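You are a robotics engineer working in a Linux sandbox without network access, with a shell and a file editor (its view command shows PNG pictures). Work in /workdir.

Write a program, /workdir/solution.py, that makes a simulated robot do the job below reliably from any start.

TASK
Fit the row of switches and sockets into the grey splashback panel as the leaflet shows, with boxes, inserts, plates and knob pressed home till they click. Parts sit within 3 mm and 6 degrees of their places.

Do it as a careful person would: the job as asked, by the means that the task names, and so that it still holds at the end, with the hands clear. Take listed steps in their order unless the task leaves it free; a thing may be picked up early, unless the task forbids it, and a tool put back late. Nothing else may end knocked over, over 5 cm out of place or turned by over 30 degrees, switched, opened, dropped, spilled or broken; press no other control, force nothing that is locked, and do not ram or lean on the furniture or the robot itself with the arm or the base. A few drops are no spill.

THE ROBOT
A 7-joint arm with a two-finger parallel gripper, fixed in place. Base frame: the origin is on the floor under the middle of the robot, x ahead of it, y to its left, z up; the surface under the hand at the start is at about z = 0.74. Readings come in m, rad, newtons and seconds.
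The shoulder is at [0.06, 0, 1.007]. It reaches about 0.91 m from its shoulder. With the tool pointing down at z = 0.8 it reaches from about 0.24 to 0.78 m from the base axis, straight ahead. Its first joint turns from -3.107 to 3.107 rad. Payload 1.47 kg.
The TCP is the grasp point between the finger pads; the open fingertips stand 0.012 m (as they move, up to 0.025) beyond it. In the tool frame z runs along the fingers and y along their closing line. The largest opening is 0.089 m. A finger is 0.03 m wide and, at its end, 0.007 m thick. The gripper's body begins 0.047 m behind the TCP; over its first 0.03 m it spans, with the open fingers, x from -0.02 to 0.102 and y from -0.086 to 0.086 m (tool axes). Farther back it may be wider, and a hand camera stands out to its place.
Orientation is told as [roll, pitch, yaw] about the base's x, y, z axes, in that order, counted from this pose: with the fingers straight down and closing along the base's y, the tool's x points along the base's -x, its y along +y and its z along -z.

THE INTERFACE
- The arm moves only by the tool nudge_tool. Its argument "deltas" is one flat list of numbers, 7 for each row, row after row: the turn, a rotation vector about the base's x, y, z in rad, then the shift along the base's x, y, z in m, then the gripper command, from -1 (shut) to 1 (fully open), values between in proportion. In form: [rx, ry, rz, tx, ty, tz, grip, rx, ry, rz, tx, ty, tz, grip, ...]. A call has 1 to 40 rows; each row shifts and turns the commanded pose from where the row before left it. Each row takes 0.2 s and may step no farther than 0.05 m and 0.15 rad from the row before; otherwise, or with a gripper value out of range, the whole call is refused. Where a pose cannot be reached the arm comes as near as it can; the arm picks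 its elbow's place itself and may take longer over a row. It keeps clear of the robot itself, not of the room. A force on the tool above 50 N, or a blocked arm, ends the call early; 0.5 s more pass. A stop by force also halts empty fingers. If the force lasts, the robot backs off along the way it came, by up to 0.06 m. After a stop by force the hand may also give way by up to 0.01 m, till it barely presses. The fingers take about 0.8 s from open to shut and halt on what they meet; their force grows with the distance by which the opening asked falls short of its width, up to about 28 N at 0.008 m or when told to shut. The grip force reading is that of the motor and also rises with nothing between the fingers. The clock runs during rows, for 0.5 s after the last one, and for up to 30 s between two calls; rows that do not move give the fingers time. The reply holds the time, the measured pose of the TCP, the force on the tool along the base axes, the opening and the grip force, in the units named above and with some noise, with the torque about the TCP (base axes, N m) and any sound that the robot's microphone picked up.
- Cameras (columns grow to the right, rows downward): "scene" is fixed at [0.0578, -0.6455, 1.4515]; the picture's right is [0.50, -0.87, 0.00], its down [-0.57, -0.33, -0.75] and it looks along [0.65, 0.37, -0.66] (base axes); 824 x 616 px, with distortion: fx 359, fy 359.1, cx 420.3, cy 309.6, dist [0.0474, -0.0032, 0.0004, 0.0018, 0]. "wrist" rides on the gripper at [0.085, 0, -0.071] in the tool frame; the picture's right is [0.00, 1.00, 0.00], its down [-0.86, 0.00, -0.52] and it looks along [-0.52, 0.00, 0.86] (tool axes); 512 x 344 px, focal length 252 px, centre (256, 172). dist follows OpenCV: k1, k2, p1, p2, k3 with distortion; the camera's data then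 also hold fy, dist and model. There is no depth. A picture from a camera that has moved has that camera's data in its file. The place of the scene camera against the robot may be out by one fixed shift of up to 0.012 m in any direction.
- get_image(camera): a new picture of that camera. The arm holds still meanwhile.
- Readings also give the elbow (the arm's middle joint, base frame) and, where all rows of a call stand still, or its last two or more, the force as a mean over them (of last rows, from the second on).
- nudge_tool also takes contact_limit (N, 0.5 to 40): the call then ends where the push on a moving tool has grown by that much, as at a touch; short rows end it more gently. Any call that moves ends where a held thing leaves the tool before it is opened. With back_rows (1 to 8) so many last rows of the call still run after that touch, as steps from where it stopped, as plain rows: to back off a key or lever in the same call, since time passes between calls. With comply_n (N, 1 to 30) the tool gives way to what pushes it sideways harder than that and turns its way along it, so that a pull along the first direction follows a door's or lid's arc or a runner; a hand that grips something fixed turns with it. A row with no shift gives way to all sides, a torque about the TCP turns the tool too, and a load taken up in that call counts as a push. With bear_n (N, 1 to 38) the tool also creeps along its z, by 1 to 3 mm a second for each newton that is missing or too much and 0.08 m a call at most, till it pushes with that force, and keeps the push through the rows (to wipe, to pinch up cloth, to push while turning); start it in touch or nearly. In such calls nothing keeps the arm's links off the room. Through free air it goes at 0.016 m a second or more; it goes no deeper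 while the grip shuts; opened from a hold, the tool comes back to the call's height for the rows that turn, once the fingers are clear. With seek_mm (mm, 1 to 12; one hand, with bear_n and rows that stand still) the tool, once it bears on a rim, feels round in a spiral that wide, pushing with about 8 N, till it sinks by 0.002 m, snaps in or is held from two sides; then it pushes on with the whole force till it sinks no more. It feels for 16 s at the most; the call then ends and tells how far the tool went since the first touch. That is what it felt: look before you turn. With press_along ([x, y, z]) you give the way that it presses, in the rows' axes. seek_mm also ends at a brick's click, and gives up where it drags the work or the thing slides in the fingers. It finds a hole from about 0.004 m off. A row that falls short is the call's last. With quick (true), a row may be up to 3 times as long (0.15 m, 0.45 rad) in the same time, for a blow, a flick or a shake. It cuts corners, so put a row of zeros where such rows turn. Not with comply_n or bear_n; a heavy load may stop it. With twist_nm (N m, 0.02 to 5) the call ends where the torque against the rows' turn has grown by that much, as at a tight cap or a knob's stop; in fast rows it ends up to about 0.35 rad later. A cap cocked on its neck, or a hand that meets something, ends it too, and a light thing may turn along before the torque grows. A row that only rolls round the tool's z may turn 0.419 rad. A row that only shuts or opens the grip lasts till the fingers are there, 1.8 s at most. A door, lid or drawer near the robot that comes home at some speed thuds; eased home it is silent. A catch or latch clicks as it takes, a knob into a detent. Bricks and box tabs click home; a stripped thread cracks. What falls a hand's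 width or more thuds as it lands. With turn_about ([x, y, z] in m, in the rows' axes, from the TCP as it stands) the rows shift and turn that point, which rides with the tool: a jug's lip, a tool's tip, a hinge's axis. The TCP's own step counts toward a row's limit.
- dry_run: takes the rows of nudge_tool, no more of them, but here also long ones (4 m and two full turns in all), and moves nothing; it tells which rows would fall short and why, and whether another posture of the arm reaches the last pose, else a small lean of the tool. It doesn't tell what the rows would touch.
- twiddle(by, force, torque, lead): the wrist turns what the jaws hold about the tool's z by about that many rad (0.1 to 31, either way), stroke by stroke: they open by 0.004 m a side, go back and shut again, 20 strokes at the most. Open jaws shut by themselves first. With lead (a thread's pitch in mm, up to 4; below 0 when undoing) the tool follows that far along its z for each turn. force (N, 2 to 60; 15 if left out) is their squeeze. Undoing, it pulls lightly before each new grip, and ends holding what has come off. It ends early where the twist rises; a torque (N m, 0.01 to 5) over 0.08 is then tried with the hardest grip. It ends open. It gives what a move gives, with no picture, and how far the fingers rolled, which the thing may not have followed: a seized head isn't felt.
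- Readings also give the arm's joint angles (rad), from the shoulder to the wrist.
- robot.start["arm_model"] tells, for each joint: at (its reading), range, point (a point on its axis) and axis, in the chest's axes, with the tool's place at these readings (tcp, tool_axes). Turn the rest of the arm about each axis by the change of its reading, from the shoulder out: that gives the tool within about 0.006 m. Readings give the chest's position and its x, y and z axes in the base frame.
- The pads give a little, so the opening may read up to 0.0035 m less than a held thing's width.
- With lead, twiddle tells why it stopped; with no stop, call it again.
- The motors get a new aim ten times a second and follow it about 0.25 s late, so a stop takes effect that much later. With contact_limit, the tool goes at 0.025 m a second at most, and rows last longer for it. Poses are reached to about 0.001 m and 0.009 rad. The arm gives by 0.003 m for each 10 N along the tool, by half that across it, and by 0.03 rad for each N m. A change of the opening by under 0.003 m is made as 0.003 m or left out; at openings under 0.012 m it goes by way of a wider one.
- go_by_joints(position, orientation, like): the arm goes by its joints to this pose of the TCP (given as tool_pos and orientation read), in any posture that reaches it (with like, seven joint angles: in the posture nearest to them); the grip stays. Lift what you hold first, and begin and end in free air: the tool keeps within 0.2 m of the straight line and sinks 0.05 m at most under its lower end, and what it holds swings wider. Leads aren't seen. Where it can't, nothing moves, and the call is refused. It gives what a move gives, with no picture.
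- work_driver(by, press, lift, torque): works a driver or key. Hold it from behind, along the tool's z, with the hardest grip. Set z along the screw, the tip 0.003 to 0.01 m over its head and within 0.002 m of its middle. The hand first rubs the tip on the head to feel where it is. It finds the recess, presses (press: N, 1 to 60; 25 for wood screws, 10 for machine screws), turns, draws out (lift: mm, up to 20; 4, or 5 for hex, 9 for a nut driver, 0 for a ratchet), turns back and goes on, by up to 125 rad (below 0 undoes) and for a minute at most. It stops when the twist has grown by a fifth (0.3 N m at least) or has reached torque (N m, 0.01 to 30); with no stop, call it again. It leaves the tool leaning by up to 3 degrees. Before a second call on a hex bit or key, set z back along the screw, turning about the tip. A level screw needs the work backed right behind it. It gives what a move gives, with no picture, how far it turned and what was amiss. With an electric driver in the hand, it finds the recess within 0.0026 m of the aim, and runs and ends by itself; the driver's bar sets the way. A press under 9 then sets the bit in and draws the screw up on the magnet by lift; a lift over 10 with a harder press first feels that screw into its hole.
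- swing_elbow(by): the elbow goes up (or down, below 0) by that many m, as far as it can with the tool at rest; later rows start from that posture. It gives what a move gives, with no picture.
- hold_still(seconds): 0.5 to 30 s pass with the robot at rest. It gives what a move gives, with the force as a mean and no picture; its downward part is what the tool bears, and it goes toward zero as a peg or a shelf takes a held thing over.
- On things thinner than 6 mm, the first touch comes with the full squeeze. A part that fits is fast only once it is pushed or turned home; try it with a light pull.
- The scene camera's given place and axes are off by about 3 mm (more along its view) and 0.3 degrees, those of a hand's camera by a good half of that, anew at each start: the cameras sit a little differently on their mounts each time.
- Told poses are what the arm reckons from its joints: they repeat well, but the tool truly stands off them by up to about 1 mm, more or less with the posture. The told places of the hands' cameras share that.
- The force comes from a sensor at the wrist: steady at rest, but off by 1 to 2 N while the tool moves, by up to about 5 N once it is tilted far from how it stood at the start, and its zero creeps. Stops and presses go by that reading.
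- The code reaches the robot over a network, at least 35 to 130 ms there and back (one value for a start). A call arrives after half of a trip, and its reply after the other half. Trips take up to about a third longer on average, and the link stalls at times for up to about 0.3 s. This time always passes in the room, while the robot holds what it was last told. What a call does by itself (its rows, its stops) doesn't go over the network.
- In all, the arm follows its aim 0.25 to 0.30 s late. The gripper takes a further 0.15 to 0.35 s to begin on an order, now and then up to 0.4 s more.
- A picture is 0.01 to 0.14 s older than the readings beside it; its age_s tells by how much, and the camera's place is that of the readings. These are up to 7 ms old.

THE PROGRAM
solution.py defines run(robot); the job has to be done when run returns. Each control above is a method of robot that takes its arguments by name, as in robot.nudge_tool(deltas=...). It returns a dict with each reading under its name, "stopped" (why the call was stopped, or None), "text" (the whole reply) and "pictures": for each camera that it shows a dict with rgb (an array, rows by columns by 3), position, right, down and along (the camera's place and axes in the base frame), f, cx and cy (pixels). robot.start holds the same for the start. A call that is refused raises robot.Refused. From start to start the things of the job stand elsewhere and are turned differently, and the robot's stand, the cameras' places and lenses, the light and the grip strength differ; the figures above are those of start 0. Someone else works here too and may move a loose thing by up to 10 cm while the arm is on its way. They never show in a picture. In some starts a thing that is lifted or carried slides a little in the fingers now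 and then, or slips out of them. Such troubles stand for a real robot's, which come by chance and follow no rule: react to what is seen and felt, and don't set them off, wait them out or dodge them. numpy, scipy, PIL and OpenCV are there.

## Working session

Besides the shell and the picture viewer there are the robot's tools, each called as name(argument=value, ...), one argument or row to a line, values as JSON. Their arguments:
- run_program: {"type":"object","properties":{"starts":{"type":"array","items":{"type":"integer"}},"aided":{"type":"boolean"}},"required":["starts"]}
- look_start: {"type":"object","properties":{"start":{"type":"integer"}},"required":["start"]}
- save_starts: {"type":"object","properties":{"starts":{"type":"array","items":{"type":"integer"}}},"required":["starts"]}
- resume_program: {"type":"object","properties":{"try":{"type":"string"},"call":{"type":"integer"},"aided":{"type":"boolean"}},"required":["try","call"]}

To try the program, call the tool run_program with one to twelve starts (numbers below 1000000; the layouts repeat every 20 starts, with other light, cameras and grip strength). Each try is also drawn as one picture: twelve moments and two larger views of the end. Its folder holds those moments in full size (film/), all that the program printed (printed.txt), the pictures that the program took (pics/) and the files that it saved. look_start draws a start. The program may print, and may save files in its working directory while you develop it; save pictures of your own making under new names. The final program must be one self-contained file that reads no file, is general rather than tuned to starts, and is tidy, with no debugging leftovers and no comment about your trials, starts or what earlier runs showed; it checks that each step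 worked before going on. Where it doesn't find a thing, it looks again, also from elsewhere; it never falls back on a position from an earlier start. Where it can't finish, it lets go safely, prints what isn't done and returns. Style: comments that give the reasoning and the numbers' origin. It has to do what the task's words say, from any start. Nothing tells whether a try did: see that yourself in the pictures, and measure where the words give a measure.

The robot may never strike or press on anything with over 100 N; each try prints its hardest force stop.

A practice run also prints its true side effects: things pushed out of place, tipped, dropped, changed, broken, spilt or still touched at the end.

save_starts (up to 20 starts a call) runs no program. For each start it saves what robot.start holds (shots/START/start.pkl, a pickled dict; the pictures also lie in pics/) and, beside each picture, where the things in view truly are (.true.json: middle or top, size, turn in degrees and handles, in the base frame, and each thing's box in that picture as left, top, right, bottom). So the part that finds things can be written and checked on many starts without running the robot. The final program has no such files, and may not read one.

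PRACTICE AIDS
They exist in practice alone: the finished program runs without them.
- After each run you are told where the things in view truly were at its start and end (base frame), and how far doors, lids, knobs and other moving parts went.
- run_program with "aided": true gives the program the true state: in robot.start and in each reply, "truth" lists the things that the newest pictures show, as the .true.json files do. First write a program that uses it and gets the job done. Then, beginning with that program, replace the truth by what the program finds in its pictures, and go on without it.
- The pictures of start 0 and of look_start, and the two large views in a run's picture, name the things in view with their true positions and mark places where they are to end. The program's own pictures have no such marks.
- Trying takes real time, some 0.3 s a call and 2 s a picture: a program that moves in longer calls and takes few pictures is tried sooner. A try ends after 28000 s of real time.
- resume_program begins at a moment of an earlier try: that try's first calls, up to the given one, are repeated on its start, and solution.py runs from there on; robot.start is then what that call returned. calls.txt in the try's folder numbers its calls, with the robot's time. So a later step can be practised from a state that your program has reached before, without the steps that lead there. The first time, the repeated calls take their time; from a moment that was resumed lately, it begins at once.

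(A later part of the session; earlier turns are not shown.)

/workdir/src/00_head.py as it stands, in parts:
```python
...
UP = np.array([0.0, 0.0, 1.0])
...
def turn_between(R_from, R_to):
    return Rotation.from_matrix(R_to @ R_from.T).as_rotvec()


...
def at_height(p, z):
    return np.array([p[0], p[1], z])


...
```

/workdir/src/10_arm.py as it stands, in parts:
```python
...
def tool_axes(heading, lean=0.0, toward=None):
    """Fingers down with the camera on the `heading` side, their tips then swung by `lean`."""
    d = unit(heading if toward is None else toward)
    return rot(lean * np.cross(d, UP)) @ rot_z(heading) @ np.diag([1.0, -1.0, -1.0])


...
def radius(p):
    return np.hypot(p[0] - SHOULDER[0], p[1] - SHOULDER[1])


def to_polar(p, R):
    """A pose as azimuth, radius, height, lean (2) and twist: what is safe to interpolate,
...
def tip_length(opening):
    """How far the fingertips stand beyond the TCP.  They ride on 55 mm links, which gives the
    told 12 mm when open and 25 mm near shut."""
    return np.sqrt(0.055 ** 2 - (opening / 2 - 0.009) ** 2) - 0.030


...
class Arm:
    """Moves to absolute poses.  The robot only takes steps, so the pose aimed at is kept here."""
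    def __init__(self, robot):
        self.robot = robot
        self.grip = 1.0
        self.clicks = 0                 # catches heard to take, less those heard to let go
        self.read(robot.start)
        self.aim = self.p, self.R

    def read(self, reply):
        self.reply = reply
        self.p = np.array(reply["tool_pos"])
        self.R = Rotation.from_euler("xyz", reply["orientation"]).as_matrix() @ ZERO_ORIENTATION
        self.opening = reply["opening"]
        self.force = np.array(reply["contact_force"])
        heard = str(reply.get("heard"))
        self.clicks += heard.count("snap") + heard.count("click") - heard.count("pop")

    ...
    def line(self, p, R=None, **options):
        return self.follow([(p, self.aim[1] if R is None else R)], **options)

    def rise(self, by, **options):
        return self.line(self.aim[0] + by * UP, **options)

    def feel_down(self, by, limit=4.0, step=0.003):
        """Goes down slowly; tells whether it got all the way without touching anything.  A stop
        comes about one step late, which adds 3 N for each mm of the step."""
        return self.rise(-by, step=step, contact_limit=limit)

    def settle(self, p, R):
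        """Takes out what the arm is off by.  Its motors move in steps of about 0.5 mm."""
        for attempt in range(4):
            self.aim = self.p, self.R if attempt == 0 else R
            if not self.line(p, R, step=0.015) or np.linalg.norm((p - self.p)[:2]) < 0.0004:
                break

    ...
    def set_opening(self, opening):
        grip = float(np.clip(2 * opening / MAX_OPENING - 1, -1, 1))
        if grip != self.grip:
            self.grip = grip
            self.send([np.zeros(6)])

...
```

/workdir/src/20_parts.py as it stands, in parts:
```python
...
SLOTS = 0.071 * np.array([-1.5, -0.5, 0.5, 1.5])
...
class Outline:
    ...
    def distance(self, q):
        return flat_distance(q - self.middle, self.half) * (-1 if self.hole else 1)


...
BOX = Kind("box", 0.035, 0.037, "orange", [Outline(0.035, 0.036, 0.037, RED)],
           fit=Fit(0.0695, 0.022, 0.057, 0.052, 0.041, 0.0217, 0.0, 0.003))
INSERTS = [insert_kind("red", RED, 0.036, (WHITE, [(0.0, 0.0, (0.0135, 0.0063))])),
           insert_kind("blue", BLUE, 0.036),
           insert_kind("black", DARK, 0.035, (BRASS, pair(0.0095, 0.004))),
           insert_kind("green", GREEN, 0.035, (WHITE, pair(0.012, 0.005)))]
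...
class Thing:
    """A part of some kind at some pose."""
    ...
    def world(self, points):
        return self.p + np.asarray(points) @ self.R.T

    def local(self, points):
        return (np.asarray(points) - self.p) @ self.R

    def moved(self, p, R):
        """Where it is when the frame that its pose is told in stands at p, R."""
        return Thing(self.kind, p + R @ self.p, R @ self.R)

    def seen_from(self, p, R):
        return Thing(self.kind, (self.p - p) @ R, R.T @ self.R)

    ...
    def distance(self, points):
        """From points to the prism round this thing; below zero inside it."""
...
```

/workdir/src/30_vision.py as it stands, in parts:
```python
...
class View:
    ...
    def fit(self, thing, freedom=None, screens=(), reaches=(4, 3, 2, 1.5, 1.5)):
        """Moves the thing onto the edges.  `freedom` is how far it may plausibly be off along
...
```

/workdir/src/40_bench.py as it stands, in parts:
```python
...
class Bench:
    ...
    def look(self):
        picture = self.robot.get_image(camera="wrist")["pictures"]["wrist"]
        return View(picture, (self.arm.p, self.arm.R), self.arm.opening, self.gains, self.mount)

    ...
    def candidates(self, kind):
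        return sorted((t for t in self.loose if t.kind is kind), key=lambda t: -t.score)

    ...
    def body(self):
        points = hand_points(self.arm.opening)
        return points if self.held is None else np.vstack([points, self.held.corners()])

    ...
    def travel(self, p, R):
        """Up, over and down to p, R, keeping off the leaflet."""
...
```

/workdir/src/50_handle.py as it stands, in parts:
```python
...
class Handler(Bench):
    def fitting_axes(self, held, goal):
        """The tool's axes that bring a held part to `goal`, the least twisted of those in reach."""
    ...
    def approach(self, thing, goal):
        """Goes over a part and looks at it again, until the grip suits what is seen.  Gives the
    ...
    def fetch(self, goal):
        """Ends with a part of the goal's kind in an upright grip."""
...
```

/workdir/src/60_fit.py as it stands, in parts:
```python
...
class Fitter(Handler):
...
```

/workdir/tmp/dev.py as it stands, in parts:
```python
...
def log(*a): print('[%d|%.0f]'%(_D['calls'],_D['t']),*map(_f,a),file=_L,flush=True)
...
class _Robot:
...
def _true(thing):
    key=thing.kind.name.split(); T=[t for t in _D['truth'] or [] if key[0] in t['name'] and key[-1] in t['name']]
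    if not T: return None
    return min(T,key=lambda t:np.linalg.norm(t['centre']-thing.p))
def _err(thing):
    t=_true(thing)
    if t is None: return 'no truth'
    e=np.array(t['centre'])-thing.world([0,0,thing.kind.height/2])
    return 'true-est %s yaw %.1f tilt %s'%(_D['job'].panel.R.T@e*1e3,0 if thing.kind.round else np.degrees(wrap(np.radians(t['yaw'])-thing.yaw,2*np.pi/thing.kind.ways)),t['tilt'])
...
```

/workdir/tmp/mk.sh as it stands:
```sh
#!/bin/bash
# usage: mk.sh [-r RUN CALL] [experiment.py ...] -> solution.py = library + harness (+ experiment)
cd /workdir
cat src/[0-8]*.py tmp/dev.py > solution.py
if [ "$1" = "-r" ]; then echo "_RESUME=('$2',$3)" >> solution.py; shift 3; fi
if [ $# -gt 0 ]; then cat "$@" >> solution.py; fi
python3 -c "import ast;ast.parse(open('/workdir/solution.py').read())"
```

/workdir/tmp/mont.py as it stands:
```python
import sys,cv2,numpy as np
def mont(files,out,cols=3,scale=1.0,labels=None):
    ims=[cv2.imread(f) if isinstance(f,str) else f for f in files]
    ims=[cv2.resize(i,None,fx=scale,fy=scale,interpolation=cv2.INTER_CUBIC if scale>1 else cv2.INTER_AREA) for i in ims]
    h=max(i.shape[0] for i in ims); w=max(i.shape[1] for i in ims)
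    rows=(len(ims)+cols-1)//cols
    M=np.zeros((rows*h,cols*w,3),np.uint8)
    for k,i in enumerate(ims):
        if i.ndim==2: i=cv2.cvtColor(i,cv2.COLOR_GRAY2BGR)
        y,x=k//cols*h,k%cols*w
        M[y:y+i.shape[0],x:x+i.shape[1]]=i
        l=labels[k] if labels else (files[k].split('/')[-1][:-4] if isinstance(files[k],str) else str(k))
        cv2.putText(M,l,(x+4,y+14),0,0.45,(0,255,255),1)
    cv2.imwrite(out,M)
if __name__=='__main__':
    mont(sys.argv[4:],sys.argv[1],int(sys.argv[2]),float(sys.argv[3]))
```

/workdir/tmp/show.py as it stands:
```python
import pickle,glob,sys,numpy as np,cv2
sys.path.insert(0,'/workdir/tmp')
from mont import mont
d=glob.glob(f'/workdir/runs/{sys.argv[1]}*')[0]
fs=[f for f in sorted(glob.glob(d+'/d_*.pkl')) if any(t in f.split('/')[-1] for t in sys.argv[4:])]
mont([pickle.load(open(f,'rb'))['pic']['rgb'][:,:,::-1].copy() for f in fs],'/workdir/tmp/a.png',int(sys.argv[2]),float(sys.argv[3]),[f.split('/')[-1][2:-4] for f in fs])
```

View /workdir/tmp/a.png

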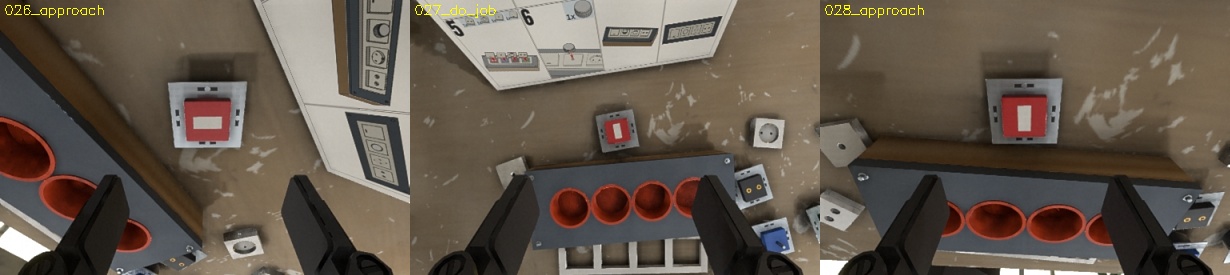

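```bash
cd /workdir && cat > tmp/e1.py <<'EOF'
def run(robot):
    j=Fitter(_Robot(robot)); arm=j.arm
    goal=Thing(INSERTS[0],j.panel.world([SLOTS[0],0,0.035]),j.panel.R)
    j.fetch(goal)
    R=j.fitting_axes(j.held,goal); p=goal.world([0.0,-0.09,0.1-0.035])-R@j.held.p
    route=j.route(p,R,0.0)
    log('leaflet',j.panel.local(j.leaflet.p)*1e3)
    for q,A in route:
        log('plan',j.panel.local(j.held.moved(q,A).p)*1e3,'tw',to_polar(q,A)[5],'room',j.leaflet.distance(q+j.body()@A.T).min())
    for bulge in (0.03,0.07,0.12):
        r=j.route(p,R,bulge); log('bulge',bulge,min(j.leaflet.distance(q+j.body()@A.T).min() for q,A in r[1:-1]))
    for q,A in route[:9]:
        arm.line(q,A); log('at',j.panel.local(j.held.moved(arm.p,arm.R).p)*1e3,arm.force,arm.opening,np.array(arm.reply['joint angles']))
    j.look()
EOF
tmp/mk.sh -r 024_start126 148 tmp/e1.py
```

```text
(no output)
```

resume_program(
  try="024_start126",
  call=148,
  aided=true,
)

```text
start 126: the program ran to its end; ended at 280 s after 17 calls; force stops 0; side effects: none; picture: runs/025_start126/film.png
truly, at the start (base frame, m): cover frame middle [0.399, 0.234, 0.746], turned -49.0 degrees; flush box middle [0.192, 0.384, 0.758], turned -128.0 degrees; flush box middle [0.077, 0.542, 0.758], turned 150.0 degrees; flush box middle [0.168, 0.591, 0.758], turned 35.0 degrees; flush box middle [0.277, 0.619, 0.758], turned -140.0 degrees; red light switch insert middle [0.622, 0.406, 0.758], turned -164.0 degrees; blue dimmer insert middle [0.597, 0.056, 0.766], turned -124.0 degrees; black socket insert middle [0.645, 0.156, 0.758], turned 150.0 degrees; green aerial insert middle [0.696, -0.003, 0.758], turned -27.0 degrees; rocker plate middle [0.838, 0.084, 0.748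], turned -105.0 degrees; dimmer plate middle [0.37, 0.515, 0.746], turned -120.0 degrees; socket plate middle [0.748, 0.19, 0.748], turned -54.0 degrees; aerial plate middle [0.243, 0.467, 0.748], turned 5.0 degrees; dimmer knob middle [0.777, -0.096, 0.747], turned -150.0 degrees
truly, at the end (base frame, m): cover frame middle [0.399, 0.234, 0.746], turned -49.0 degrees; flush box middle [0.411, 0.392, 0.78], turned -152.0 degrees; flush box middle [0.461, 0.342, 0.78], turned 107.0 degrees; flush box middle [0.512, 0.292, 0.78], turned -1.0 degrees; flush box middle [0.562, 0.241, 0.78], turned -166.0 degrees; red light switch insert middle [0.563, 0.397, 0.758], turned -130.0 degrees; blue dimmer insert middle [0.597, 0.056, 0.766], turned -124.0 degrees; black socket insert middle [0.645, 0.156, 0.758], turned 150.0 degrees; green aerial insert middle [0.696, -0.003, 0.758], turned -27.0 degrees; dimmer plate middle [0.37, 0.515, 0.746], turned -120.0 degrees; aerial plate middle [0.243, 0.467, 0.748], turned 5.0 degrees; dimmer knob middle [0.777, -0.096, 0.747], turned -150.0 degrees; leaflet middle [0.698, 0.577, 0.873], turned -41.0 degrees
```

```bash
cd /workdir && tmp/L 025 . 200
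```

```text
[151|263] approach #1 red insert score 1.00 true-est [-1.5 -0.3 -0.1] yaw -0.1 tilt 0 r 0.69 lean 0.00 twist 1.23 open 58 upright 3.4s
[155|272]   grip 42.0 F [-0.5 -0.8  7.4] q [ 0.5  1.   0.3  1.  -0.2  1.1 -1.1]
[155|272] leaflet [-36.3 311.4 129.8]
[155|272] plan [ 32.6 158.8  54. ] tw 1.2277 room 0.0515
[155|272] plan [ 20.6 144.4  69. ] tw 1.1466 room 0.0701
[155|272] plan [  9.  129.8  69. ] tw 1.0655 room 0.0816
[155|272] plan [ -2.1 115.1  69.1] tw 0.9844 room 0.0936
[155|272] plan [-12.9 100.1  70.7] tw 0.9033 room 0.1067
[155|272] plan [-23.1  85.   70.7] tw 0.8222 room 0.1193
[155|272] plan [-33.   69.7  70.8] tw 0.7410 room 0.1323
[155|272] plan [-42.4  54.3  70.8] tw 0.6599 room 0.1457
[155|272] plan [-51.3  38.7  70.8] tw 0.5788 room 0.1594
[155|272] plan [-59.8  23.   70.8] tw 0.4977 room 0.1738
[155|272] plan [-67.8   7.1  70.8] tw 0.4166 room 0.1888
[155|272] plan [-75.4  -8.8  70.8] tw 0.3355 room 0.2043
[155|272] plan [-82.5 -24.9  75.4] tw 0.2544 room 0.2205
[155|272] plan [-89.2 -41.1  81.6] tw 0.1733 room 0.2374
[155|272] plan [-95.4 -57.3  87.7] tw 0.0922 room 0.2548
[155|272] plan [-101.2  -73.6   93.9] tw 0.0111 room 0.2723
[155|272] plan [-106.5  -90.   100. ] tw -0.0700 room 0.2882
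[155|272] bulge 0.0300 0.0725
[155|272] bulge 0.0700 0.0747
[155|272] bulge 0.1200 0.0767
[156|273] at [ 32.8 156.3  46.3] [-0.1  0.1 -0.5] 0.0420 [ 0.5  1.   0.3  1.  -0.2  1.2 -1.1]
[157|274] at [ 21.  141.9  60. ] [-0.4  0.2 -0.8] 0.0420 [ 0.5  0.9  0.3  1.1 -0.2  1.2 -1. ]
[158|275] at [  9.3 127.6  61.3] [-0.2  0.4 -0.6] 0.0420 [ 0.5  0.8  0.3  1.2 -0.2  1.1 -1. ]
[159|276] at [ -2.  112.8  61.6] [-0.7  0.   0.2] 0.0335 [ 0.5  0.7  0.3  1.3 -0.2  1.1 -0.9]
[160|277] STOPPED nudge_tool stopped in row 1: the held thing left the tool; the commanded pose is now the measured one
[160|277] at [ -4.7 109.8  62. ] [-0.5 -0.1  0.1] 0.0212 [ 0.5  0.7  0.3  1.4 -0.2  1.1 -0.9]
[161|278] at [-23.1  85.2  70.9] [-0.2  0.2  0.4] 0.0000 [ 0.5  0.6  0.2  1.5 -0.2  1.  -0.7]
[162|279] at [-32.7  70.   70.8] [-0.3  0.   0. ] 0.0000 [ 0.5  0.5  0.2  1.6 -0.2  1.  -0.6]
[163|279] at [-41.6  54.1  71.5] [-0.9  0.1  0.3] 0.0000 [ 0.5  0.5  0.2  1.7 -0.1  1.  -0.6]
[164|280] at [-51.   38.7  70.5] [-0.3  0.3  0.2] 0.0000 [ 0.5  0.4  0.2  1.8 -0.1  0.9 -0.5]
```

```bash
cd /workdir && cat > tmp/e1.py <<'EOF'
_send=Arm.send
def _s(self,rows,**o):
    r=_send(self,rows,**o)
    log('send',len(rows),o,'p-aim',(self.p-self.aim[0])*1e3,'F',self.force,self.opening,self.reply['stopped'],'|',self.reply['text'].split('chest axes')[-1].split('\n',1)[-1][:300].replace('\n',' / '))
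    return r
Arm.send=_s
def run(robot):
    j=Fitter(_Robot(robot)); arm=j.arm
    log('start',(arm.p-arm.aim[0])*1e3)
    goal=Thing(INSERTS[0],j.panel.world([SLOTS[0],0,0.035]),j.panel.R)
    j.fetch(goal)
    arm.rise(0.02)
    log(arm.reply['text'])
EOF
tmp/mk.sh -r 024_start126 148 tmp/e1.py
```

```text
(no output)
```

resume_program(
  try="024_start126",
  call=148,
  aided=true,
)

```text
start 126: the program ran to its end; ended at 273 s after 8 calls; force stops 0; side effects: row switch is still touched; picture: runs/026_start126/film.png
truly, at the start (base frame, m): cover frame middle [0.399, 0.234, 0.746], turned -49.0 degrees; flush box middle [0.192, 0.384, 0.758], turned -128.0 degrees; flush box middle [0.077, 0.542, 0.758], turned 150.0 degrees; flush box middle [0.168, 0.591, 0.758], turned 35.0 degrees; flush box middle [0.277, 0.619, 0.758], turned -140.0 degrees; red light switch insert middle [0.622, 0.406, 0.758], turned -164.0 degrees; blue dimmer insert middle [0.597, 0.056, 0.766], turned -124.0 degrees; black socket insert middle [0.645, 0.156, 0.758], turned 150.0 degrees; green aerial insert middle [0.696, -0.003, 0.758], turned -27.0 degrees; rocker plate middle [0.838, 0.084, 0.748], turned -105.0 degrees; dimmer plate middle [0.37, 0.515, 0.746], turned -120.0 degrees; socket plate middle [0.748, 0.19, 0.748], turned -54.0 degrees; aerial plate middle [0.243, 0.467, 0.748], turned 5.0 degrees; dimmer knob middle [0.777, -0.096, 0.747], turned -150.0 degrees
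truly, at the end (base frame, m): cover frame middle [0.399, 0.234, 0.746], turned -49.0 degrees; flush box middle [0.411, 0.392, 0.78], turned -152.0 degrees; flush box middle [0.461, 0.342, 0.78], turned 107.0 degrees; flush box middle [0.512, 0.292, 0.78], turned -1.0 degrees; flush box middle [0.562, 0.241, 0.78], turned -166.0 degrees; red light switch insert middle [0.62, 0.404, 0.772], turned -164.0 degrees; blue dimmer insert middle [0.597, 0.056, 0.766], turned -124.0 degrees; black socket insert middle [0.645, 0.156, 0.758], turned 150.0 degrees; green aerial insert middle [0.696, -0.003, 0.758], turned -27.0 degrees; rocker plate middle [0.838, 0.084, 0.748], turned -105.0 degrees; dimmer plate middle [0.37, 0.515, 0.746], turned -120.0 degrees; socket plate middle [0.748, 0.19, 0.748], turned -54.0 degrees; aerial plate middle [0.243, 0.467, 0.748], turned 5.0 degrees; leaflet middle [0.698, 0.577, 0.873], turned -41.0 degrees
```

```bash
cd /workdir && tmp/L 026 . 400
```

```text
[148|0] start [-1.7 -1.  -7.3]
[149|260] send 1 {} p-aim [-1.7 -1.  -7.5] F [-0.7  0.1  0.1] 0.0888 None | : [[1.0, 0.0, 0.0], [0.0, 1.0, 0.0], [0.0, 0.0, 1.0]]
[150|263] send 11 {} p-aim [-1.5 -0.9 -7.8] F [-0.6 -0.3  0.3] 0.0888 None | : [[1.0, 0.0, 0.0], [0.0, 1.0, 0.0], [0.0, 0.0, 1.0]]
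[151|263] approach #1 red insert score 1.00 true-est [-1.2 -0.3 -0.1] yaw -0.1 tilt 0 r 0.69 lean 0.00 twist 1.23 open 58 upright 3.4s
[152|266] send 1 {} p-aim [-1.3 -1.2 -7.6] F [-0.5 -0.3  0.3] 0.0580 None | : [[1.0, 0.0, 0.0], [0.0, 1.0, 0.0], [0.0, 0.0, 1.0]]
[153|267] send 3 {} p-aim [-1.2 -1.1 -7.3] F [-0.4 -0.2  0.7] 0.0580 None | : [[1.0, 0.0, 0.0], [0.0, 1.0, 0.0], [0.0, 0.0, 1.0]]
[154|270] send 12 {'contact_limit': 6.0} p-aim [-0.6 -0.  -4.4] F [-2.  -0.8  4.8] 0.0584 None | : [[1.0, 0.0, 0.0001], [0.0, 1.0, 0.0001], [-0.0001, -0.0001, 1.0]]
[155|272] send 1 {} p-aim [ 0.4 -0.  -1.8] F [-0.9 -1.   8. ] 0.0420 None | : [[1.0, 0.0, 0.0002], [0.0, 1.0, 0.0001], [-0.0002, -0.0001, 1.0]]
[155|272]   grip 42.0 F [-0.9 -1.   8. ] q [ 0.5  1.   0.2  1.  -0.2  1.1 -1.1]
[156|273] send 1 {} p-aim [-2.  -1.7 -8.1] F [-0.3 -0.2 -0.2] 0.0420 None | : [[1.0, 0.0, 0.0], [0.0, 1.0, 0.0], [0.0, 0.0, 1.0]]
[156|273] t: 273.0
tool_pos: [0.6211, 0.4036, 0.8038]
orientation: [-0.01, -0.009, -1.293]
contact_force: [-0.3, -0.2, -0.2]
wrist_torque: [0.03, -0.06, -0.01]
opening: 0.042
finger_force: 27.7
joint angles: [0.492, 1.012, 0.253, 0.997, -0.237, 1.171, -1.122]
elbow: [0.296, 0.142, 1.1188]
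joints allow a turn about the tool's z of: [4.538, -2.094]
chest position: [-0.0, 0.0, 1.007]
chest axes: [[1.0, 0.0, 0.0], [0.0, 1.0, 0.0], [0.0, 0.0, 1.0]]
```

```bash
cd /workdir && python3 - <<'EOF'
import re
s=open('src/10_arm.py').read()
s=s.replace('''                self.aim = self.p, self.R
                return False
        return True
''','''                self.aim = self.p, self.R
                return False
        # Where the arm stands further from the aim than its load explains, the aim is wrong.
        give = 0.0015 + 0.0005 * np.linalg.norm(self.force)
        if (np.linalg.norm(self.p - self.aim[0]) > give
                or np.linalg.norm(turn_between(self.R, self.aim[1])) > 12 * give):
            log('RESYNC', (self.p - self.aim[0]) * 1e3, turn_between(self.R, self.aim[1]) * 1e3, self.force, options)
            self.aim = self.p, self.R
        return True
''')
open('src/10_arm.py','w').write(s)
EOF
cat > tmp/e1.py <<'EOF'
def run(robot):
    j=Fitter(_Robot(robot)); arm=j.arm
    log('start',(arm.p-arm.aim[0])*1e3)
    goal=Thing(BOX,j.panel.world([SLOTS[1],0,BOX.fit.seat]),j.panel.R)
    t=min(j.candidates(BOX)[:3],key=lambda t:radius(t.p))
    t,g=j.approach(t,goal)
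    arm.set_opening(0.03)
    j.travel(t.p+(0.05+tip_length(0.03))*UP,g.R)
    def st(tag): log(tag,'tip',(arm.tip_height-t.p[2])*1e3,'open',arm.opening*1e3,'ff',arm.reply['finger_force'],'F',arm.force,'T',np.array(arm.reply['wrist_torque'])*100,_err(t))
    arm.feel_down(0.038); st('in'); j.look()
    for o in (0.040,0.046,0.052,0.058,0.064,0.08):
        arm.set_opening(o); st('open %.3f'%o)
    j.look()
    arm.rise(0.03,step=0.005); j.look(); st('lifted')
    j.robot.get_image(camera='scene')
    arm.rise(0.05); j.look(); st('lifted')
EOF
tmp/mk.sh -r 024_start124 66 tmp/e1.py
```

```text
(no output)
```

resume_program(
  try="024_start124",
  call=66,
  aided=true,
)

```text
start 124: the program ran to its end; ended at 143 s after 19 calls; force stops 0; side effects: none; picture: runs/027_start124/film.png
truly, at the start (base frame, m): cover frame middle [0.309, 0.232, 0.746], turned -44.0 degrees; flush box middle [0.431, 0.452, 0.758], turned 41.0 degrees; flush box middle [0.006, 0.522, 0.758], turned 167.0 degrees; flush box middle [0.229, 0.567, 0.758], turned -75.0 degrees; flush box middle [0.103, 0.44, 0.758], turned 126.0 degrees; red light switch insert middle [0.478, 0.082, 0.758], turned -19.0 degrees; blue dimmer insert middle [0.524, 0.37, 0.766], turned -62.0 degrees; black socket insert middle [0.749, 0.044, 0.758], turned 39.0 degrees; green aerial insert middle [0.536, -0.021, 0.758], turned -94.0 degrees; rocker plate middle [0.644, 0.102, 0.748], turned -32.0 degrees; dimmer plate middle [0.379, 0.545, 0.746], turned -37.0 degrees; socket plate middle [0.7, 0.187, 0.748], turned -150.0 degrees; aerial plate middle [0.179, 0.691, 0.748], turned -104.0 degrees; leaflet middle [0.545, 0.644, 0.873], turned -47.0 degrees
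truly, at the end (base frame, m): cover frame middle [0.309, 0.232, 0.746], turned -44.0 degrees; flush box middle [0.431, 0.452, 0.758], turned 41.0 degrees; flush box middle [0.031, 0.526, 0.758], turned 170.0 degrees; flush box middle [0.229, 0.567, 0.758], turned -75.0 degrees; flush box middle [0.305, 0.427, 0.78], turned 90.0 degrees; red light switch insert middle [0.478, 0.082, 0.758], turned -19.0 degrees; blue dimmer insert middle [0.524, 0.37, 0.766], turned -62.0 degrees; black socket insert middle [0.749, 0.044, 0.758], turned 39.0 degrees; green aerial insert middle [0.536, -0.021, 0.758], turned -94.0 degrees; rocker plate middle [0.644, 0.102, 0.748], turned -32.0 degrees; dimmer plate middle [0.379, 0.545, 0.746], turned -37.0 degrees; socket plate middle [0.7, 0.187, 0.748], turned -150.0 degrees; aerial plate middle [0.179, 0.691, 0.748], turned -104.0 degrees
```

```bash
cd /workdir && tmp/L 027 . 400;  python3 tmp/show.py 027 2 1.2 002 003 004 006
```

```text
[66|0] start [-1.2 -2.2 -8.3]
[67|120] RESYNC [-1.2 -2.2 -8.6] [ 5.7 -2.8 -0. ] [0.5 0.2 0.4] {}
[69|122] approach #1 box score 1.00 true-est [-0.2 -1.1 -0.5] yaw 0.0 tilt 0 r 0.53 lean 0.00 twist -0.00 open 86 upright 2.7s
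[72|130] in tip 12.3041 open 30.3000 ff 0.0000 F [0.4 0.1 0.5] T [-2.  6.  0.] true-est [-0.2 -1.1 -0.5] yaw 0.0 tilt 0
[74|131] open 0.040 tip 13.9303 open 39.6000 ff 0.0000 F [-0.2  0.3  1.9] T [-2. 13. -1.] true-est [-0.2  0.4  0.5] yaw 0.0 tilt 1
[75|133] open 0.046 tip 13.4541 open 45.1000 ff 0.0000 F [0.8 0.  0.8] T [-2. 10.  0.] true-est [0.5 1.1 0.5] yaw 0.0 tilt 0
[76|134] open 0.052 tip 14.3847 open 52.2000 ff 0.0000 F [0.4 0.1 0.1] T [-2.  6.  0.] true-est [-0.2  0.4  1.5] yaw 0.0 tilt 0
[77|135] open 0.058 tip 15.2658 open 57.7000 ff 0.2000 F [0.4 0.  0.2] T [-1.  7.  0.] true-est [-0.2  0.4  2.5] yaw 0.0 tilt 0
[78|138] open 0.064 tip 17.6510 open 65.5000 ff 0.0000 F [0.2 0.2 1.8] T [-3. 11.  0.] true-est [4.1 4.6 0.5] yaw 0.0 tilt 1
[79|140] RESYNC [0.7 0.1 1.9] [-3.7 -3.4  3.5] [0.3 0.1 0.6] {}
[79|140] open 0.080 tip 23.2302 open 80.3000 ff 0.1000 F [0.3 0.1 0.6] T [-2.  5.  0.] true-est [14.6 19.5 -0.5] yaw 0.0 tilt 0
[82|142] lifted tip 51.9302 open 80.3000 ff 0.0000 F [0.4 0.2 0.4] T [-3.  6. -1.] true-est [14.6 19.5 -0.5] yaw 0.0 tilt 0
[85|143] lifted tip 101.3302 open 80.3000 ff 0.0000 F [ 0.9 -0.3  0.4] T [ 3. 12. -1.] true-est [14.6 19.5 -0.5] yaw 0.0 tilt 0
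```

View /workdir/tmp/a.png

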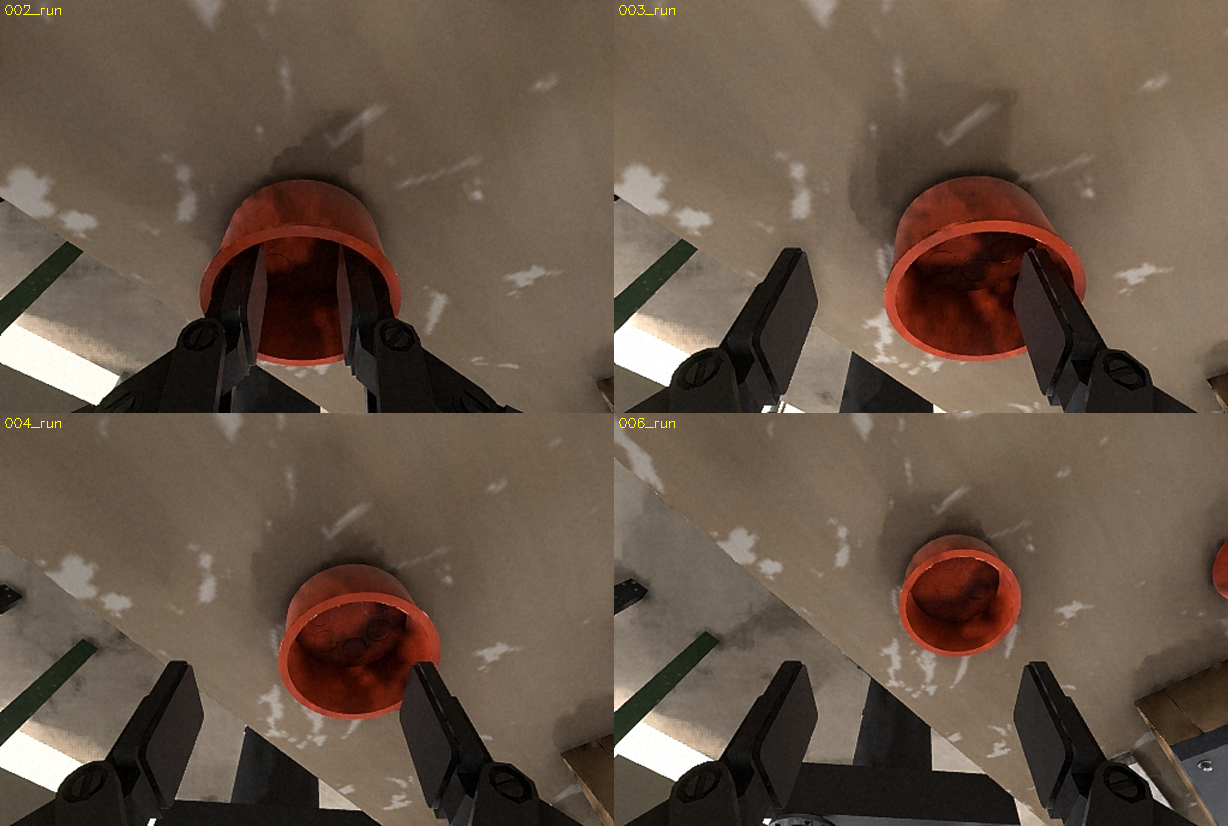

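```bash
cd /workdir && cat > tmp/e1.py <<'EOF'
def run(robot):
    j=Fitter(_Robot(robot)); arm=j.arm
    goal=Thing(BOX,j.panel.world([SLOTS[1],0,BOX.fit.seat]),j.panel.R)
    t=min(j.candidates(BOX)[:3],key=lambda t:radius(t.p))
    t,g=j.approach(t,goal)
    arm.set_opening(0.03)
    j.travel(t.p+(0.05+tip_length(0.03))*UP,g.R)
    def st(tag,look=True):
        if look: j.look()
        b=j.held.moved(arm.p,arm.R) if j.held else t
        log(tag,'foot',goal.local(b.p)*1e3,'open',arm.opening*1e3,'F',arm.force,_err(b),arm.reply['stopped'] and 'STOP')
    arm.feel_down(0.042); st('in')
    arm.set_opening(0.044)
    j.held=t.seen_from(arm.p,arm.R); j.held.p[:2]=0; j.check_hold=lambda:None
    st('open')
    arm.rise(0.03,step=0.005); st('lifted')
    R=tool_axes(j.panel.yaw+np.pi/2)
    seated=goal.p-R@j.held.p; above=seated+0.0393*UP
    j.travel(above,R); st('above')
    for d in [(0,0),(1,0),(0,1),(-1,0),(0,-1),(0,2),(2,0),(0,-2),(-2,0),(1.5,1.5),(0,3),(3,0)]:
        arm.settle(above+j.panel.R@np.r_[d,0]*1e-3,R)
        arm.feel_down(0.027,limit=9,step=0.002); st('down %s'%(d,))
        arm.line(at_height(arm.p,above[2]),R,step=0.005); st('   up')
    arm.settle(above,R)
    arm.feel_down(0.042,limit=5,step=0.002); st('seat')
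    arm.set_opening(0.03); st('released')
EOF
tmp/mk.sh -r 024_start124 66 tmp/e1.py
```

```text
(no output)
```

resume_program(
  try="024_start124",
  call=66,
  aided=true,
)

```text
start 124: the program ran to its end; ended at 227 s after 107 calls; force stops 0; side effects: row box2 is still touched; picture: runs/028_start124/film.png
truly, at the start (base frame, m): cover frame middle [0.309, 0.232, 0.746], turned -44.0 degrees; flush box middle [0.431, 0.452, 0.758], turned 41.0 degrees; flush box middle [0.006, 0.522, 0.758], turned 167.0 degrees; flush box middle [0.229, 0.567, 0.758], turned -75.0 degrees; flush box middle [0.103, 0.44, 0.758], turned 126.0 degrees; red light switch insert middle [0.478, 0.082, 0.758], turned -19.0 degrees; blue dimmer insert middle [0.524, 0.37, 0.766], turned -62.0 degrees; black socket insert middle [0.749, 0.044, 0.758], turned 39.0 degrees; green aerial insert middle [0.536, -0.021, 0.758], turned -94.0 degrees; rocker plate middle [0.644, 0.102, 0.748], turned -32.0 degrees; dimmer plate middle [0.379, 0.545, 0.746], turned -37.0 degrees; socket plate middle [0.7, 0.187, 0.748], turned -150.0 degrees; aerial plate middle [0.179, 0.691, 0.748], turned -104.0 degrees; leaflet middle [0.545, 0.644, 0.873], turned -47.0 degrees
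truly, at the end (base frame, m): cover frame middle [0.309, 0.232, 0.746], turned -44.0 degrees; flush box middle [0.431, 0.452, 0.758], turned 41.0 degrees; flush box middle [0.362, 0.384, 0.8], turned 128.0 degrees; flush box middle [0.229, 0.567, 0.758], turned -75.0 degrees; flush box middle [0.305, 0.427, 0.78], turned 90.0 degrees; red light switch insert middle [0.478, 0.082, 0.758], turned -19.0 degrees; blue dimmer insert middle [0.524, 0.37, 0.766], turned -62.0 degrees; green aerial insert middle [0.536, -0.021, 0.758], turned -94.0 degrees; dimmer plate middle [0.379, 0.545, 0.746], turned -37.0 degrees; aerial plate middle [0.179, 0.691, 0.748], turned -104.0 degrees; leaflet middle [0.545, 0.644, 0.873], turned -47.0 degrees
```

```bash
cd /workdir && tmp/L 028 . 400;  python3 tmp/show.py 028 2 1.0 004 005 006 030
```

```text
[67|120] RESYNC [-1.2 -2.2 -8.6] [ 5.7 -2.8 -0. ] [0.5 0.2 0.4] {}
[69|122] approach #1 box score 1.00 true-est [-0.2 -1.  -0.5] yaw 0.0 tilt 0 r 0.53 lean 0.00 twist -0.00 open 86 upright 2.9s
[73|130] in foot [-349.2 -145.3  -21.7] open 30.3000 F [0.2 0.2 0.3] true-est [ 0.5 -0.3 -0.5] yaw 0.0 tilt 0 None
[75|132] open foot [-349.6 -144.6  -21.7] open 43.3000 F [ 0.2 -1.2  4.3] true-est [0.9 0.4 0.5] yaw 0.0 tilt 0 None
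[77|134] lifted foot [-349.2 -144.9    8.4] open 42.9000 F [0.4 0.  0.3] true-est [ 1.3 -0.   0.4] yaw 0.0 tilt 1 None
[79|140] above foot [ 0.1  0.4 39.3] open 42.9000 F [0.4 0.  0.2] true-est [ 0.  -0.3  0.5] yaw 0.0 tilt 1 None
[85|147] down (0, 0) foot [ 0.2 -0.6 12.5] open 42.9000 F [0.4 0.1 0.5] true-est [ 0.7 -0.2  0.3] yaw 0.0 tilt 1 None
[87|148]    up foot [ 0.3 -0.7 39.2] open 43.7000 F [0.5 0.2 0.3] true-est [-0.8 -0.  -3.4] yaw 0.0 tilt 2 None
[93|156] down (1, 0) foot [ 1.3 -0.1 12.9] open 43.7000 F [0.4 0.1 0.2] true-est [-1.1  0.  -3.1] yaw 0.0 tilt 2 None
[95|158]    up foot [ 1.3 -0.2 40.4] open 43.7000 F [0.3 0.2 0.1] true-est [-1.1  0.2 -3.6] yaw 0.0 tilt 1 None
[101|163] down (0, 1) foot [-0.5  1.  35.9] open 43.7000 F [ 0.5 -0.2  0.4] true-est [-1.4 -0.4 -3.1] yaw 0.0 tilt 2 STOP
[103|164]    up foot [-0.7  1.  39.2] open 43.7000 F [0.4 0.  0.1] true-est [-1.2 -0.3 -3.4] yaw 0.0 tilt 2 None
[109|170] down (-1, 0) foot [-1.  -0.5 13.2] open 43.7000 F [ 0.6 -0.2  0.1] true-est [-0.9 -0.3 -3.4] yaw 0.0 tilt 2 None
[111|172]    up foot [-0.5 -0.5 40.2] open 44.0000 F [0.4 0.3 0. ] true-est [-0.  -0.2 -4.4] yaw 0.0 tilt 2 None
[117|180] down (0, -1) foot [ 0.4 -1.3 11.9] open 44.0000 F [0.4 0.1 0.3] true-est [-0.2 -0.2 -5.1] yaw 0.0 tilt 2 None
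[119|181]    up foot [ 0.3 -2.1 38.8] open 44.0000 F [0.5 0.1 0. ] true-est [-0.1  0.7 -5. ] yaw 0.0 tilt 3 None
[125|187] down (0, 2) foot [ 0.3  1.8 33.2] open 44.0000 F [0.3 0.3 0.1] true-est [-0.2  5.3 -5.4] yaw 0.0 tilt 18 STOP
[127|188]    up foot [ 0.7  1.7 39.1] open 44.0000 F [0.3 0.  0. ] true-est [-0.5  5.3 -5.3] yaw 0.0 tilt 18 None
[132|193] down (2, 0) foot [ 2.5  0.3 30.4] open 36.3000 F [ 0.4 -0.2  0.6] true-est [-2.3  5.4 -8.6] yaw 0.0 tilt 30 STOP
[134|194]    up foot [ 2.2  0.4 39.8] open 43.7000 F [0.  0.4 0.1] true-est [ -2.2   9.4 -10. ] yaw 0.0 tilt 29 None
[138|198] down (0, -2) foot [-0.9 -2.5 29.9] open 43.7000 F [ 0.5 -0.1  0.2] true-est [ 0.4 11.7 -9.1] yaw 0.0 tilt 39 STOP
[140|199]    up foot [ 0.1 -2.3 38.5] open 43.7000 F [ 0.5  0.1 -0.1] true-est [ 0.1 12.3 -8.7] yaw 0.0 tilt 39 None
[144|203] down (-2, 0) foot [-3.  -0.4 32. ] open 44.0000 F [-1.5 -2.   2.9] true-est [ 2.5 12.5 -8.2] yaw 0.0 tilt 40 STOP
[146|204]    up foot [-2.6 -0.4 38.2] open 43.7000 F [ 0.2  0.2 -0.1] true-est [ 1.3 13.2 -8.4] yaw 0.0 tilt 40 None
[152|210] down (1.5, 1.5) foot [ 1.1 -0.4 31.1] open 43.7000 F [ 0.1 -0.7  1.1] true-est [-2.3 12.9 -7.3] yaw 0.0 tilt 41 STOP
[154|211]    up foot [ 1.1  0.9 40.1] open 43.7000 F [ 0.6 -0.2  0.4] true-est [-1.7 12.5 -8.3] yaw 0.0 tilt 41 None
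[157|214] down (0, 3) foot [-0.9  2.1 32.9] open 43.7000 F [-0.1 -0.5  0.8] true-est [-0.4 13.4 -7.1] yaw 0.0 tilt 43 STOP
[159|215]    up foot [ 0.   3.3 39.6] open 43.7000 F [0.6 0.1 0.2] true-est [-1.2 13.7 -6.8] yaw 0.0 tilt 43 None
[163|219] down (3, 0) foot [ 5.  -1.4 32.5] open 44.4000 F [-1.3 -1.8  3.3] true-est [-4.  14.9 -8.7] yaw 0.0 tilt 44 STOP
[164|220] RESYNC [ 0.4  1.5 -1.4] [-0.  -5.7 -2.3] [ 0.  -0.1  0.7] {}
[165|220]    up foot [ 3.9 -0.3 37.9] open 44.0000 F [ 0.  -0.1  0.7] true-est [ -3.8  14.4 -12.1] yaw 0.0 tilt 41 None
[171|225] seat foot [ 0.5 -1.1 37. ] open 44.0000 F [ 0.  -0.5  1. ] true-est [ -0.4  15.1 -12.2] yaw 0.0 tilt 44 STOP
[173|227] released foot [ 0.4 -1.1 37.4] open 29.6000 F [0.2 0.  1.1] true-est [ -1.1  10.2 -17.6] yaw 0.0 tilt 42 None
```

View /workdir/tmp/a.png

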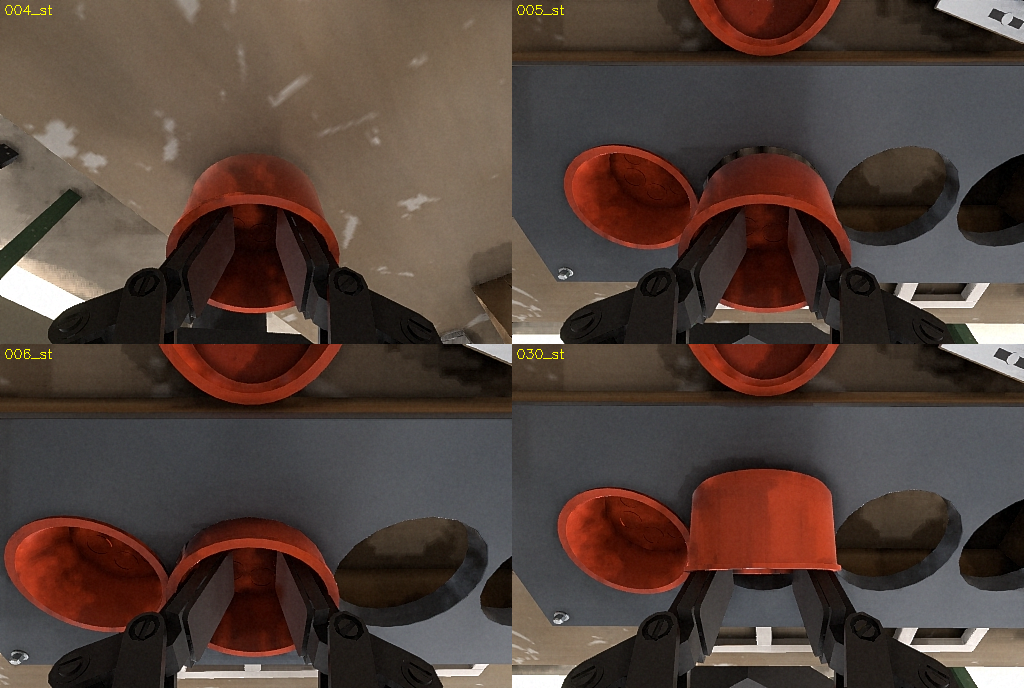

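```bash
cd /workdir && cat > tmp/e1.py <<'EOF'
def run(robot):
    j=Fitter(_Robot(robot)); arm=j.arm
    goal=Thing(BOX,j.panel.world([SLOTS[1],0,BOX.fit.seat]),j.panel.R)
    t=min(j.candidates(BOX)[:3],key=lambda t:radius(t.p))
    t,g=j.approach(t,goal)
    arm.set_opening(0.022)
    c=t.p+0.0312*g.R[:,1]
    j.travel(c+(0.05+tip_length(0.007))*UP,g.R)
    def st(tag,look=True):
        if look: j.look()
        b=j.held.moved(arm.p,arm.R) if j.held else t
        log(tag,'foot',goal.local(b.p)*1e3,'open',arm.opening*1e3,'F',arm.force,'T',np.array(arm.reply['wrist_torque'])*100,_err(b),arm.reply['stopped'] and 'STOP')
    arm.feel_down(0.028); st('in')
    arm.set_opening(0.0)
    j.held=t.seen_from(arm.p,arm.R); j.check_hold=lambda:None
    st('shut')
    arm.rise(0.03,step=0.005); st('lifted')
    R=tool_axes(j.panel.yaw+np.pi/2)
    seated=goal.p-R@j.held.p; above=seated+0.0393*UP
    j.travel(above,R); st('above')
    b=j.held.moved(arm.p,arm.R); e=np.array(_true(b)['centre'])-b.world([0,0,0.0185]); b.p+=e; j.held=b.seen_from(arm.p,arm.R)
    seated=goal.p-R@j.held.p; above=seated+0.0393*UP
    for d in [(0,0),(1,0),(0,1),(-1,0),(0,-1),(0,2),(2,0),(0,-2),(-2,0),(1.5,1.5),(0,3),(3,0)]:
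        arm.settle(above+j.panel.R@np.r_[d,0]*1e-3,R)
        arm.feel_down(0.02,limit=6,step=0.002); st('down %s'%(d,))
        arm.line(at_height(arm.p,above[2]),R,step=0.005); st('   up')
    arm.settle(above,R)
    arm.feel_down(0.023,limit=5,step=0.002); st('seat')
    arm.set_opening(0.02); st('released')
EOF
tmp/mk.sh -r 024_start124 66 tmp/e1.py
```

```text
(no output)
```

resume_program(
  try="024_start124",
  call=66,
  aided=true,
)

```text
start 124: the program ran to its end; ended at 213 s after 93 calls; force stops 0; side effects: row box2 is still touched; picture: runs/029_start124/film.png
truly, at the start (base frame, m): cover frame middle [0.309, 0.232, 0.746], turned -44.0 degrees; flush box middle [0.431, 0.452, 0.758], turned 41.0 degrees; flush box middle [0.006, 0.522, 0.758], turned 167.0 degrees; flush box middle [0.229, 0.567, 0.758], turned -75.0 degrees; flush box middle [0.103, 0.44, 0.758], turned 126.0 degrees; red light switch insert middle [0.478, 0.082, 0.758], turned -19.0 degrees; blue dimmer insert middle [0.524, 0.37, 0.766], turned -62.0 degrees; black socket insert middle [0.749, 0.044, 0.758], turned 39.0 degrees; green aerial insert middle [0.536, -0.021, 0.758], turned -94.0 degrees; rocker plate middle [0.644, 0.102, 0.748], turned -32.0 degrees; dimmer plate middle [0.379, 0.545, 0.746], turned -37.0 degrees; socket plate middle [0.7, 0.187, 0.748], turned -150.0 degrees; aerial plate middle [0.179, 0.691, 0.748], turned -104.0 degrees; leaflet middle [0.545, 0.644, 0.873], turned -47.0 degrees
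truly, at the end (base frame, m): cover frame middle [0.309, 0.232, 0.746], turned -44.0 degrees; flush box middle [0.431, 0.452, 0.758], turned 41.0 degrees; flush box middle [0.354, 0.379, 0.804], turned 117.0 degrees; flush box middle [0.229, 0.567, 0.758], turned -75.0 degrees; flush box middle [0.305, 0.427, 0.78], turned 90.0 degrees; red light switch insert middle [0.478, 0.082, 0.758], turned -19.0 degrees; blue dimmer insert middle [0.524, 0.37, 0.766], turned -62.0 degrees; green aerial insert middle [0.536, -0.021, 0.758], turned -94.0 degrees; dimmer plate middle [0.379, 0.545, 0.746], turned -37.0 degrees; aerial plate middle [0.179, 0.691, 0.748], turned -104.0 degrees; leaflet middle [0.545, 0.644, 0.873], turned -47.0 degrees
```

```bash
cd /workdir && tmp/L 029 . 400;  python3 tmp/show.py 029 2 1.0 004 005 006 030
```

```text
[67|120] RESYNC [-1.2 -2.2 -8.6] [ 5.7 -2.8 -0. ] [0.5 0.  0.2] {}
[69|122] approach #1 box score 1.00 true-est [-0.2 -1.  -0.5] yaw 0.0 tilt 0 r 0.53 lean 0.00 twist -0.00 open 86 upright 2.8s
[73|129] in foot [-349.2 -145.3  -21.7] open 21.5000 F [0.5 0.1 0.5] T [-1.  8.  0.] true-est [-0.2 -1.  -0.5] yaw 0.0 tilt 0 None
[75|131] shut foot [-349.2 -145.3  -21.7] open 7.8000 F [-0.3  0.   2.5] T [-3. 22.  1.] true-est [-0.2  0.4  0.5] yaw 0.0 tilt 1 None
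[77|133] lifted foot [-348.9 -144.7    7.3] open 7.8000 F [ 0.4 -0.1  0.3] T [1. 5. 0.] true-est [ 0.4  0.6 -0.6] yaw 0.0 tilt 3 None
[78|139] RESYNC [2.  0.4 1.2] [-6.3  3.6  2.7] [0.3 0.2 0. ] {}
[79|139] above foot [ 1.   2.1 40.5] open 7.8000 F [0.3 0.2 0. ] T [-4.  4.  0.] true-est [ 1.3  0.1 -0.8] yaw 0.0 tilt 3 None
[83|144] down (0, 0) foot [-0.5  0.2 19.4] open 7.8000 F [0.3 0.3 0.3] T [-1.  6.  0.] true-est [-0.7 -0.3  0.4] yaw 0.0 tilt 3 None
[85|146]    up foot [-0.7  0.4 39.9] open 7.8000 F [0.6 0.2 0.2] T [-4.  8.  0.] true-est [ 0.2  0.2 -0.1] yaw 0.0 tilt 3 None
[88|149] down (1, 0) foot [ 0.7 -0.8 32.8] open 7.8000 F [-0.3  0.5  0.6] T [-3.  8.  0.] true-est [ 0.3  0.  -0. ] yaw 0.0 tilt 4 STOP
[90|150]    up foot [ 1.3 -0.2 39.4] open 7.8000 F [0.4 0.  0.2] T [-1.  5. -1.] true-est [0.5 0.1 0.4] yaw 0.0 tilt 4 None
[96|156] down (0, 1) foot [ 0.   1.7 34. ] open 7.8000 F [0.4 0.2 0.2] T [-3.  4.  0.] true-est [ 0.2 -0.2 -0.2] yaw 0.0 tilt 3 STOP
[98|157]    up foot [ 0.   0.7 39.5] open 7.8000 F [ 0.4 -0.1  0.1] T [0. 6. 0.] true-est [-0.5 -0.2  0.3] yaw 0.0 tilt 3 None
[104|163] down (-1, 0) foot [-1.2  0.4 19.8] open 7.8000 F [0.3 0.2 0.2] T [-3.  4.  0.] true-est [ 0.1 -0.4 -0. ] yaw 0.0 tilt 4 None
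[106|165]    up foot [-1.   1.  39.9] open 7.8000 F [0.5 0.2 0. ] T [-3.  6.  0.] true-est [ 0.5 -0.2 -0.1] yaw 0.0 tilt 4 None
[109|169] down (0, -1) foot [-0.8 -0.9 20.1] open 7.8000 F [1.  3.  1.1] T [ 9.  6. -4.] true-est [0.4 0.2 0.6] yaw 0.0 tilt 4 None
[111|170]    up foot [-1.  -1.2 39. ] open 7.8000 F [0.4 0.  0. ] T [-1.  6.  0.] true-est [-0.  -0.3 -0.2] yaw 0.0 tilt 4 None
[116|175] down (0, 2) foot [ 0.9  1.2 33.6] open 7.8000 F [ 0.  -0.3  0.4] T [-3.  3.  0.] true-est [-0.6  0.1  1.2] yaw 0.0 tilt 4 STOP
[118|176]    up foot [ 0.4  1.8 39.2] open 7.8000 F [ 0.6 -0.1  0. ] T [0. 8. 0.] true-est [-0.1 -0.3  0.6] yaw 0.0 tilt 3 None
[122|180] down (2, 0) foot [ 1.5  0.4 33.4] open 7.8000 F [ 0.2 -0.1  1.1] T [-4.  7.  0.] true-est [ 0.1 -0.4  0.3] yaw 0.0 tilt 3 STOP
[124|181]    up foot [ 2.   0.3 39.2] open 7.8000 F [ 0.5 -0.1 -0.1] T [ 0.  7. -1.] true-est [-0.2 -0.4  0.6] yaw 0.0 tilt 4 None
[129|186] down (0, -2) foot [-0.5 -0.9 20.7] open 7.8000 F [1.2 2.8 1.6] T [ 9.  7. -5.] true-est [0.1 0.3 0.1] yaw 0.0 tilt 3 None
[131|188]    up foot [-0.9 -1.5 39.9] open 7.8000 F [ 0.4  0.1 -0.2] T [-3.  5.  0.] true-est [-0.3  0.1 -0.1] yaw 0.0 tilt 4 None
[137|195] down (-2, 0) foot [-1.9 -0.2 19.5] open 7.8000 F [0.3 0.1 0.2] T [-4.  3.  0.] true-est [0.6 0.2 0.2] yaw 0.0 tilt 4 None
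[139|196]    up foot [-1.8 -0.9 39.9] open 7.8000 F [ 0.4  0.1 -0.1] T [-3.  4.  0.] true-est [-0.1  0.1 -0.2] yaw 0.0 tilt 4 None
[142|199] down (1.5, 1.5) foot [ 1.3  1.3 33.9] open 7.8000 F [-0.1 -1.   0.6] T [-4.  8.  2.] true-est [ 0.4  0.1 -0.1] yaw 0.0 tilt 4 STOP
[144|200]    up foot [ 2.1  1.8 38.7] open 7.8000 F [0.4 0.  0. ] T [0. 5. 0.] true-est [0.4 0.2 0.1] yaw 0.0 tilt 4 None
[147|203] down (0, 3) foot [-0.4  3.6 34.8] open 7.8000 F [0.8 0.2 0.4] T [ 0. 11.  0.] true-est [ 0.  -0.   0.9] yaw 0.0 tilt 3 STOP
[149|204]    up foot [-0.5  2.8 39.2] open 7.8000 F [0.6 0.1 0. ] T [-3.  8.  0.] true-est [-0.1  0.7  0.5] yaw 0.0 tilt 3 None
[152|207] down (3, 0) foot [ 2.7  0.2 33.1] open 7.8000 F [0.6 0.  0.3] T [1. 7. 0.] true-est [ 0.4 -0.1  0.6] yaw 0.0 tilt 4 STOP
[154|208]    up foot [ 2.9 -0.8 39.2] open 7.8000 F [ 0.5 -0.4  0. ] T [ 5.  7. -1.] true-est [0.2 0.6 0.6] yaw 0.0 tilt 4 None
[157|211] seat foot [ 0.4  0.1 32.1] open 7.8000 F [ 0.1 -0.5  0.7] T [-1.  7.  0.] true-est [-0.1 -0.   0.6] yaw 0.0 tilt 4 STOP
[159|213] released foot [ 0.2  0.2 32.1] open 20.4000 F [0.2 0.3 0.6] T [-1.  6.  0.] true-est [-2.7 -0.1 -8.4] yaw 0.0 tilt 14 None
```

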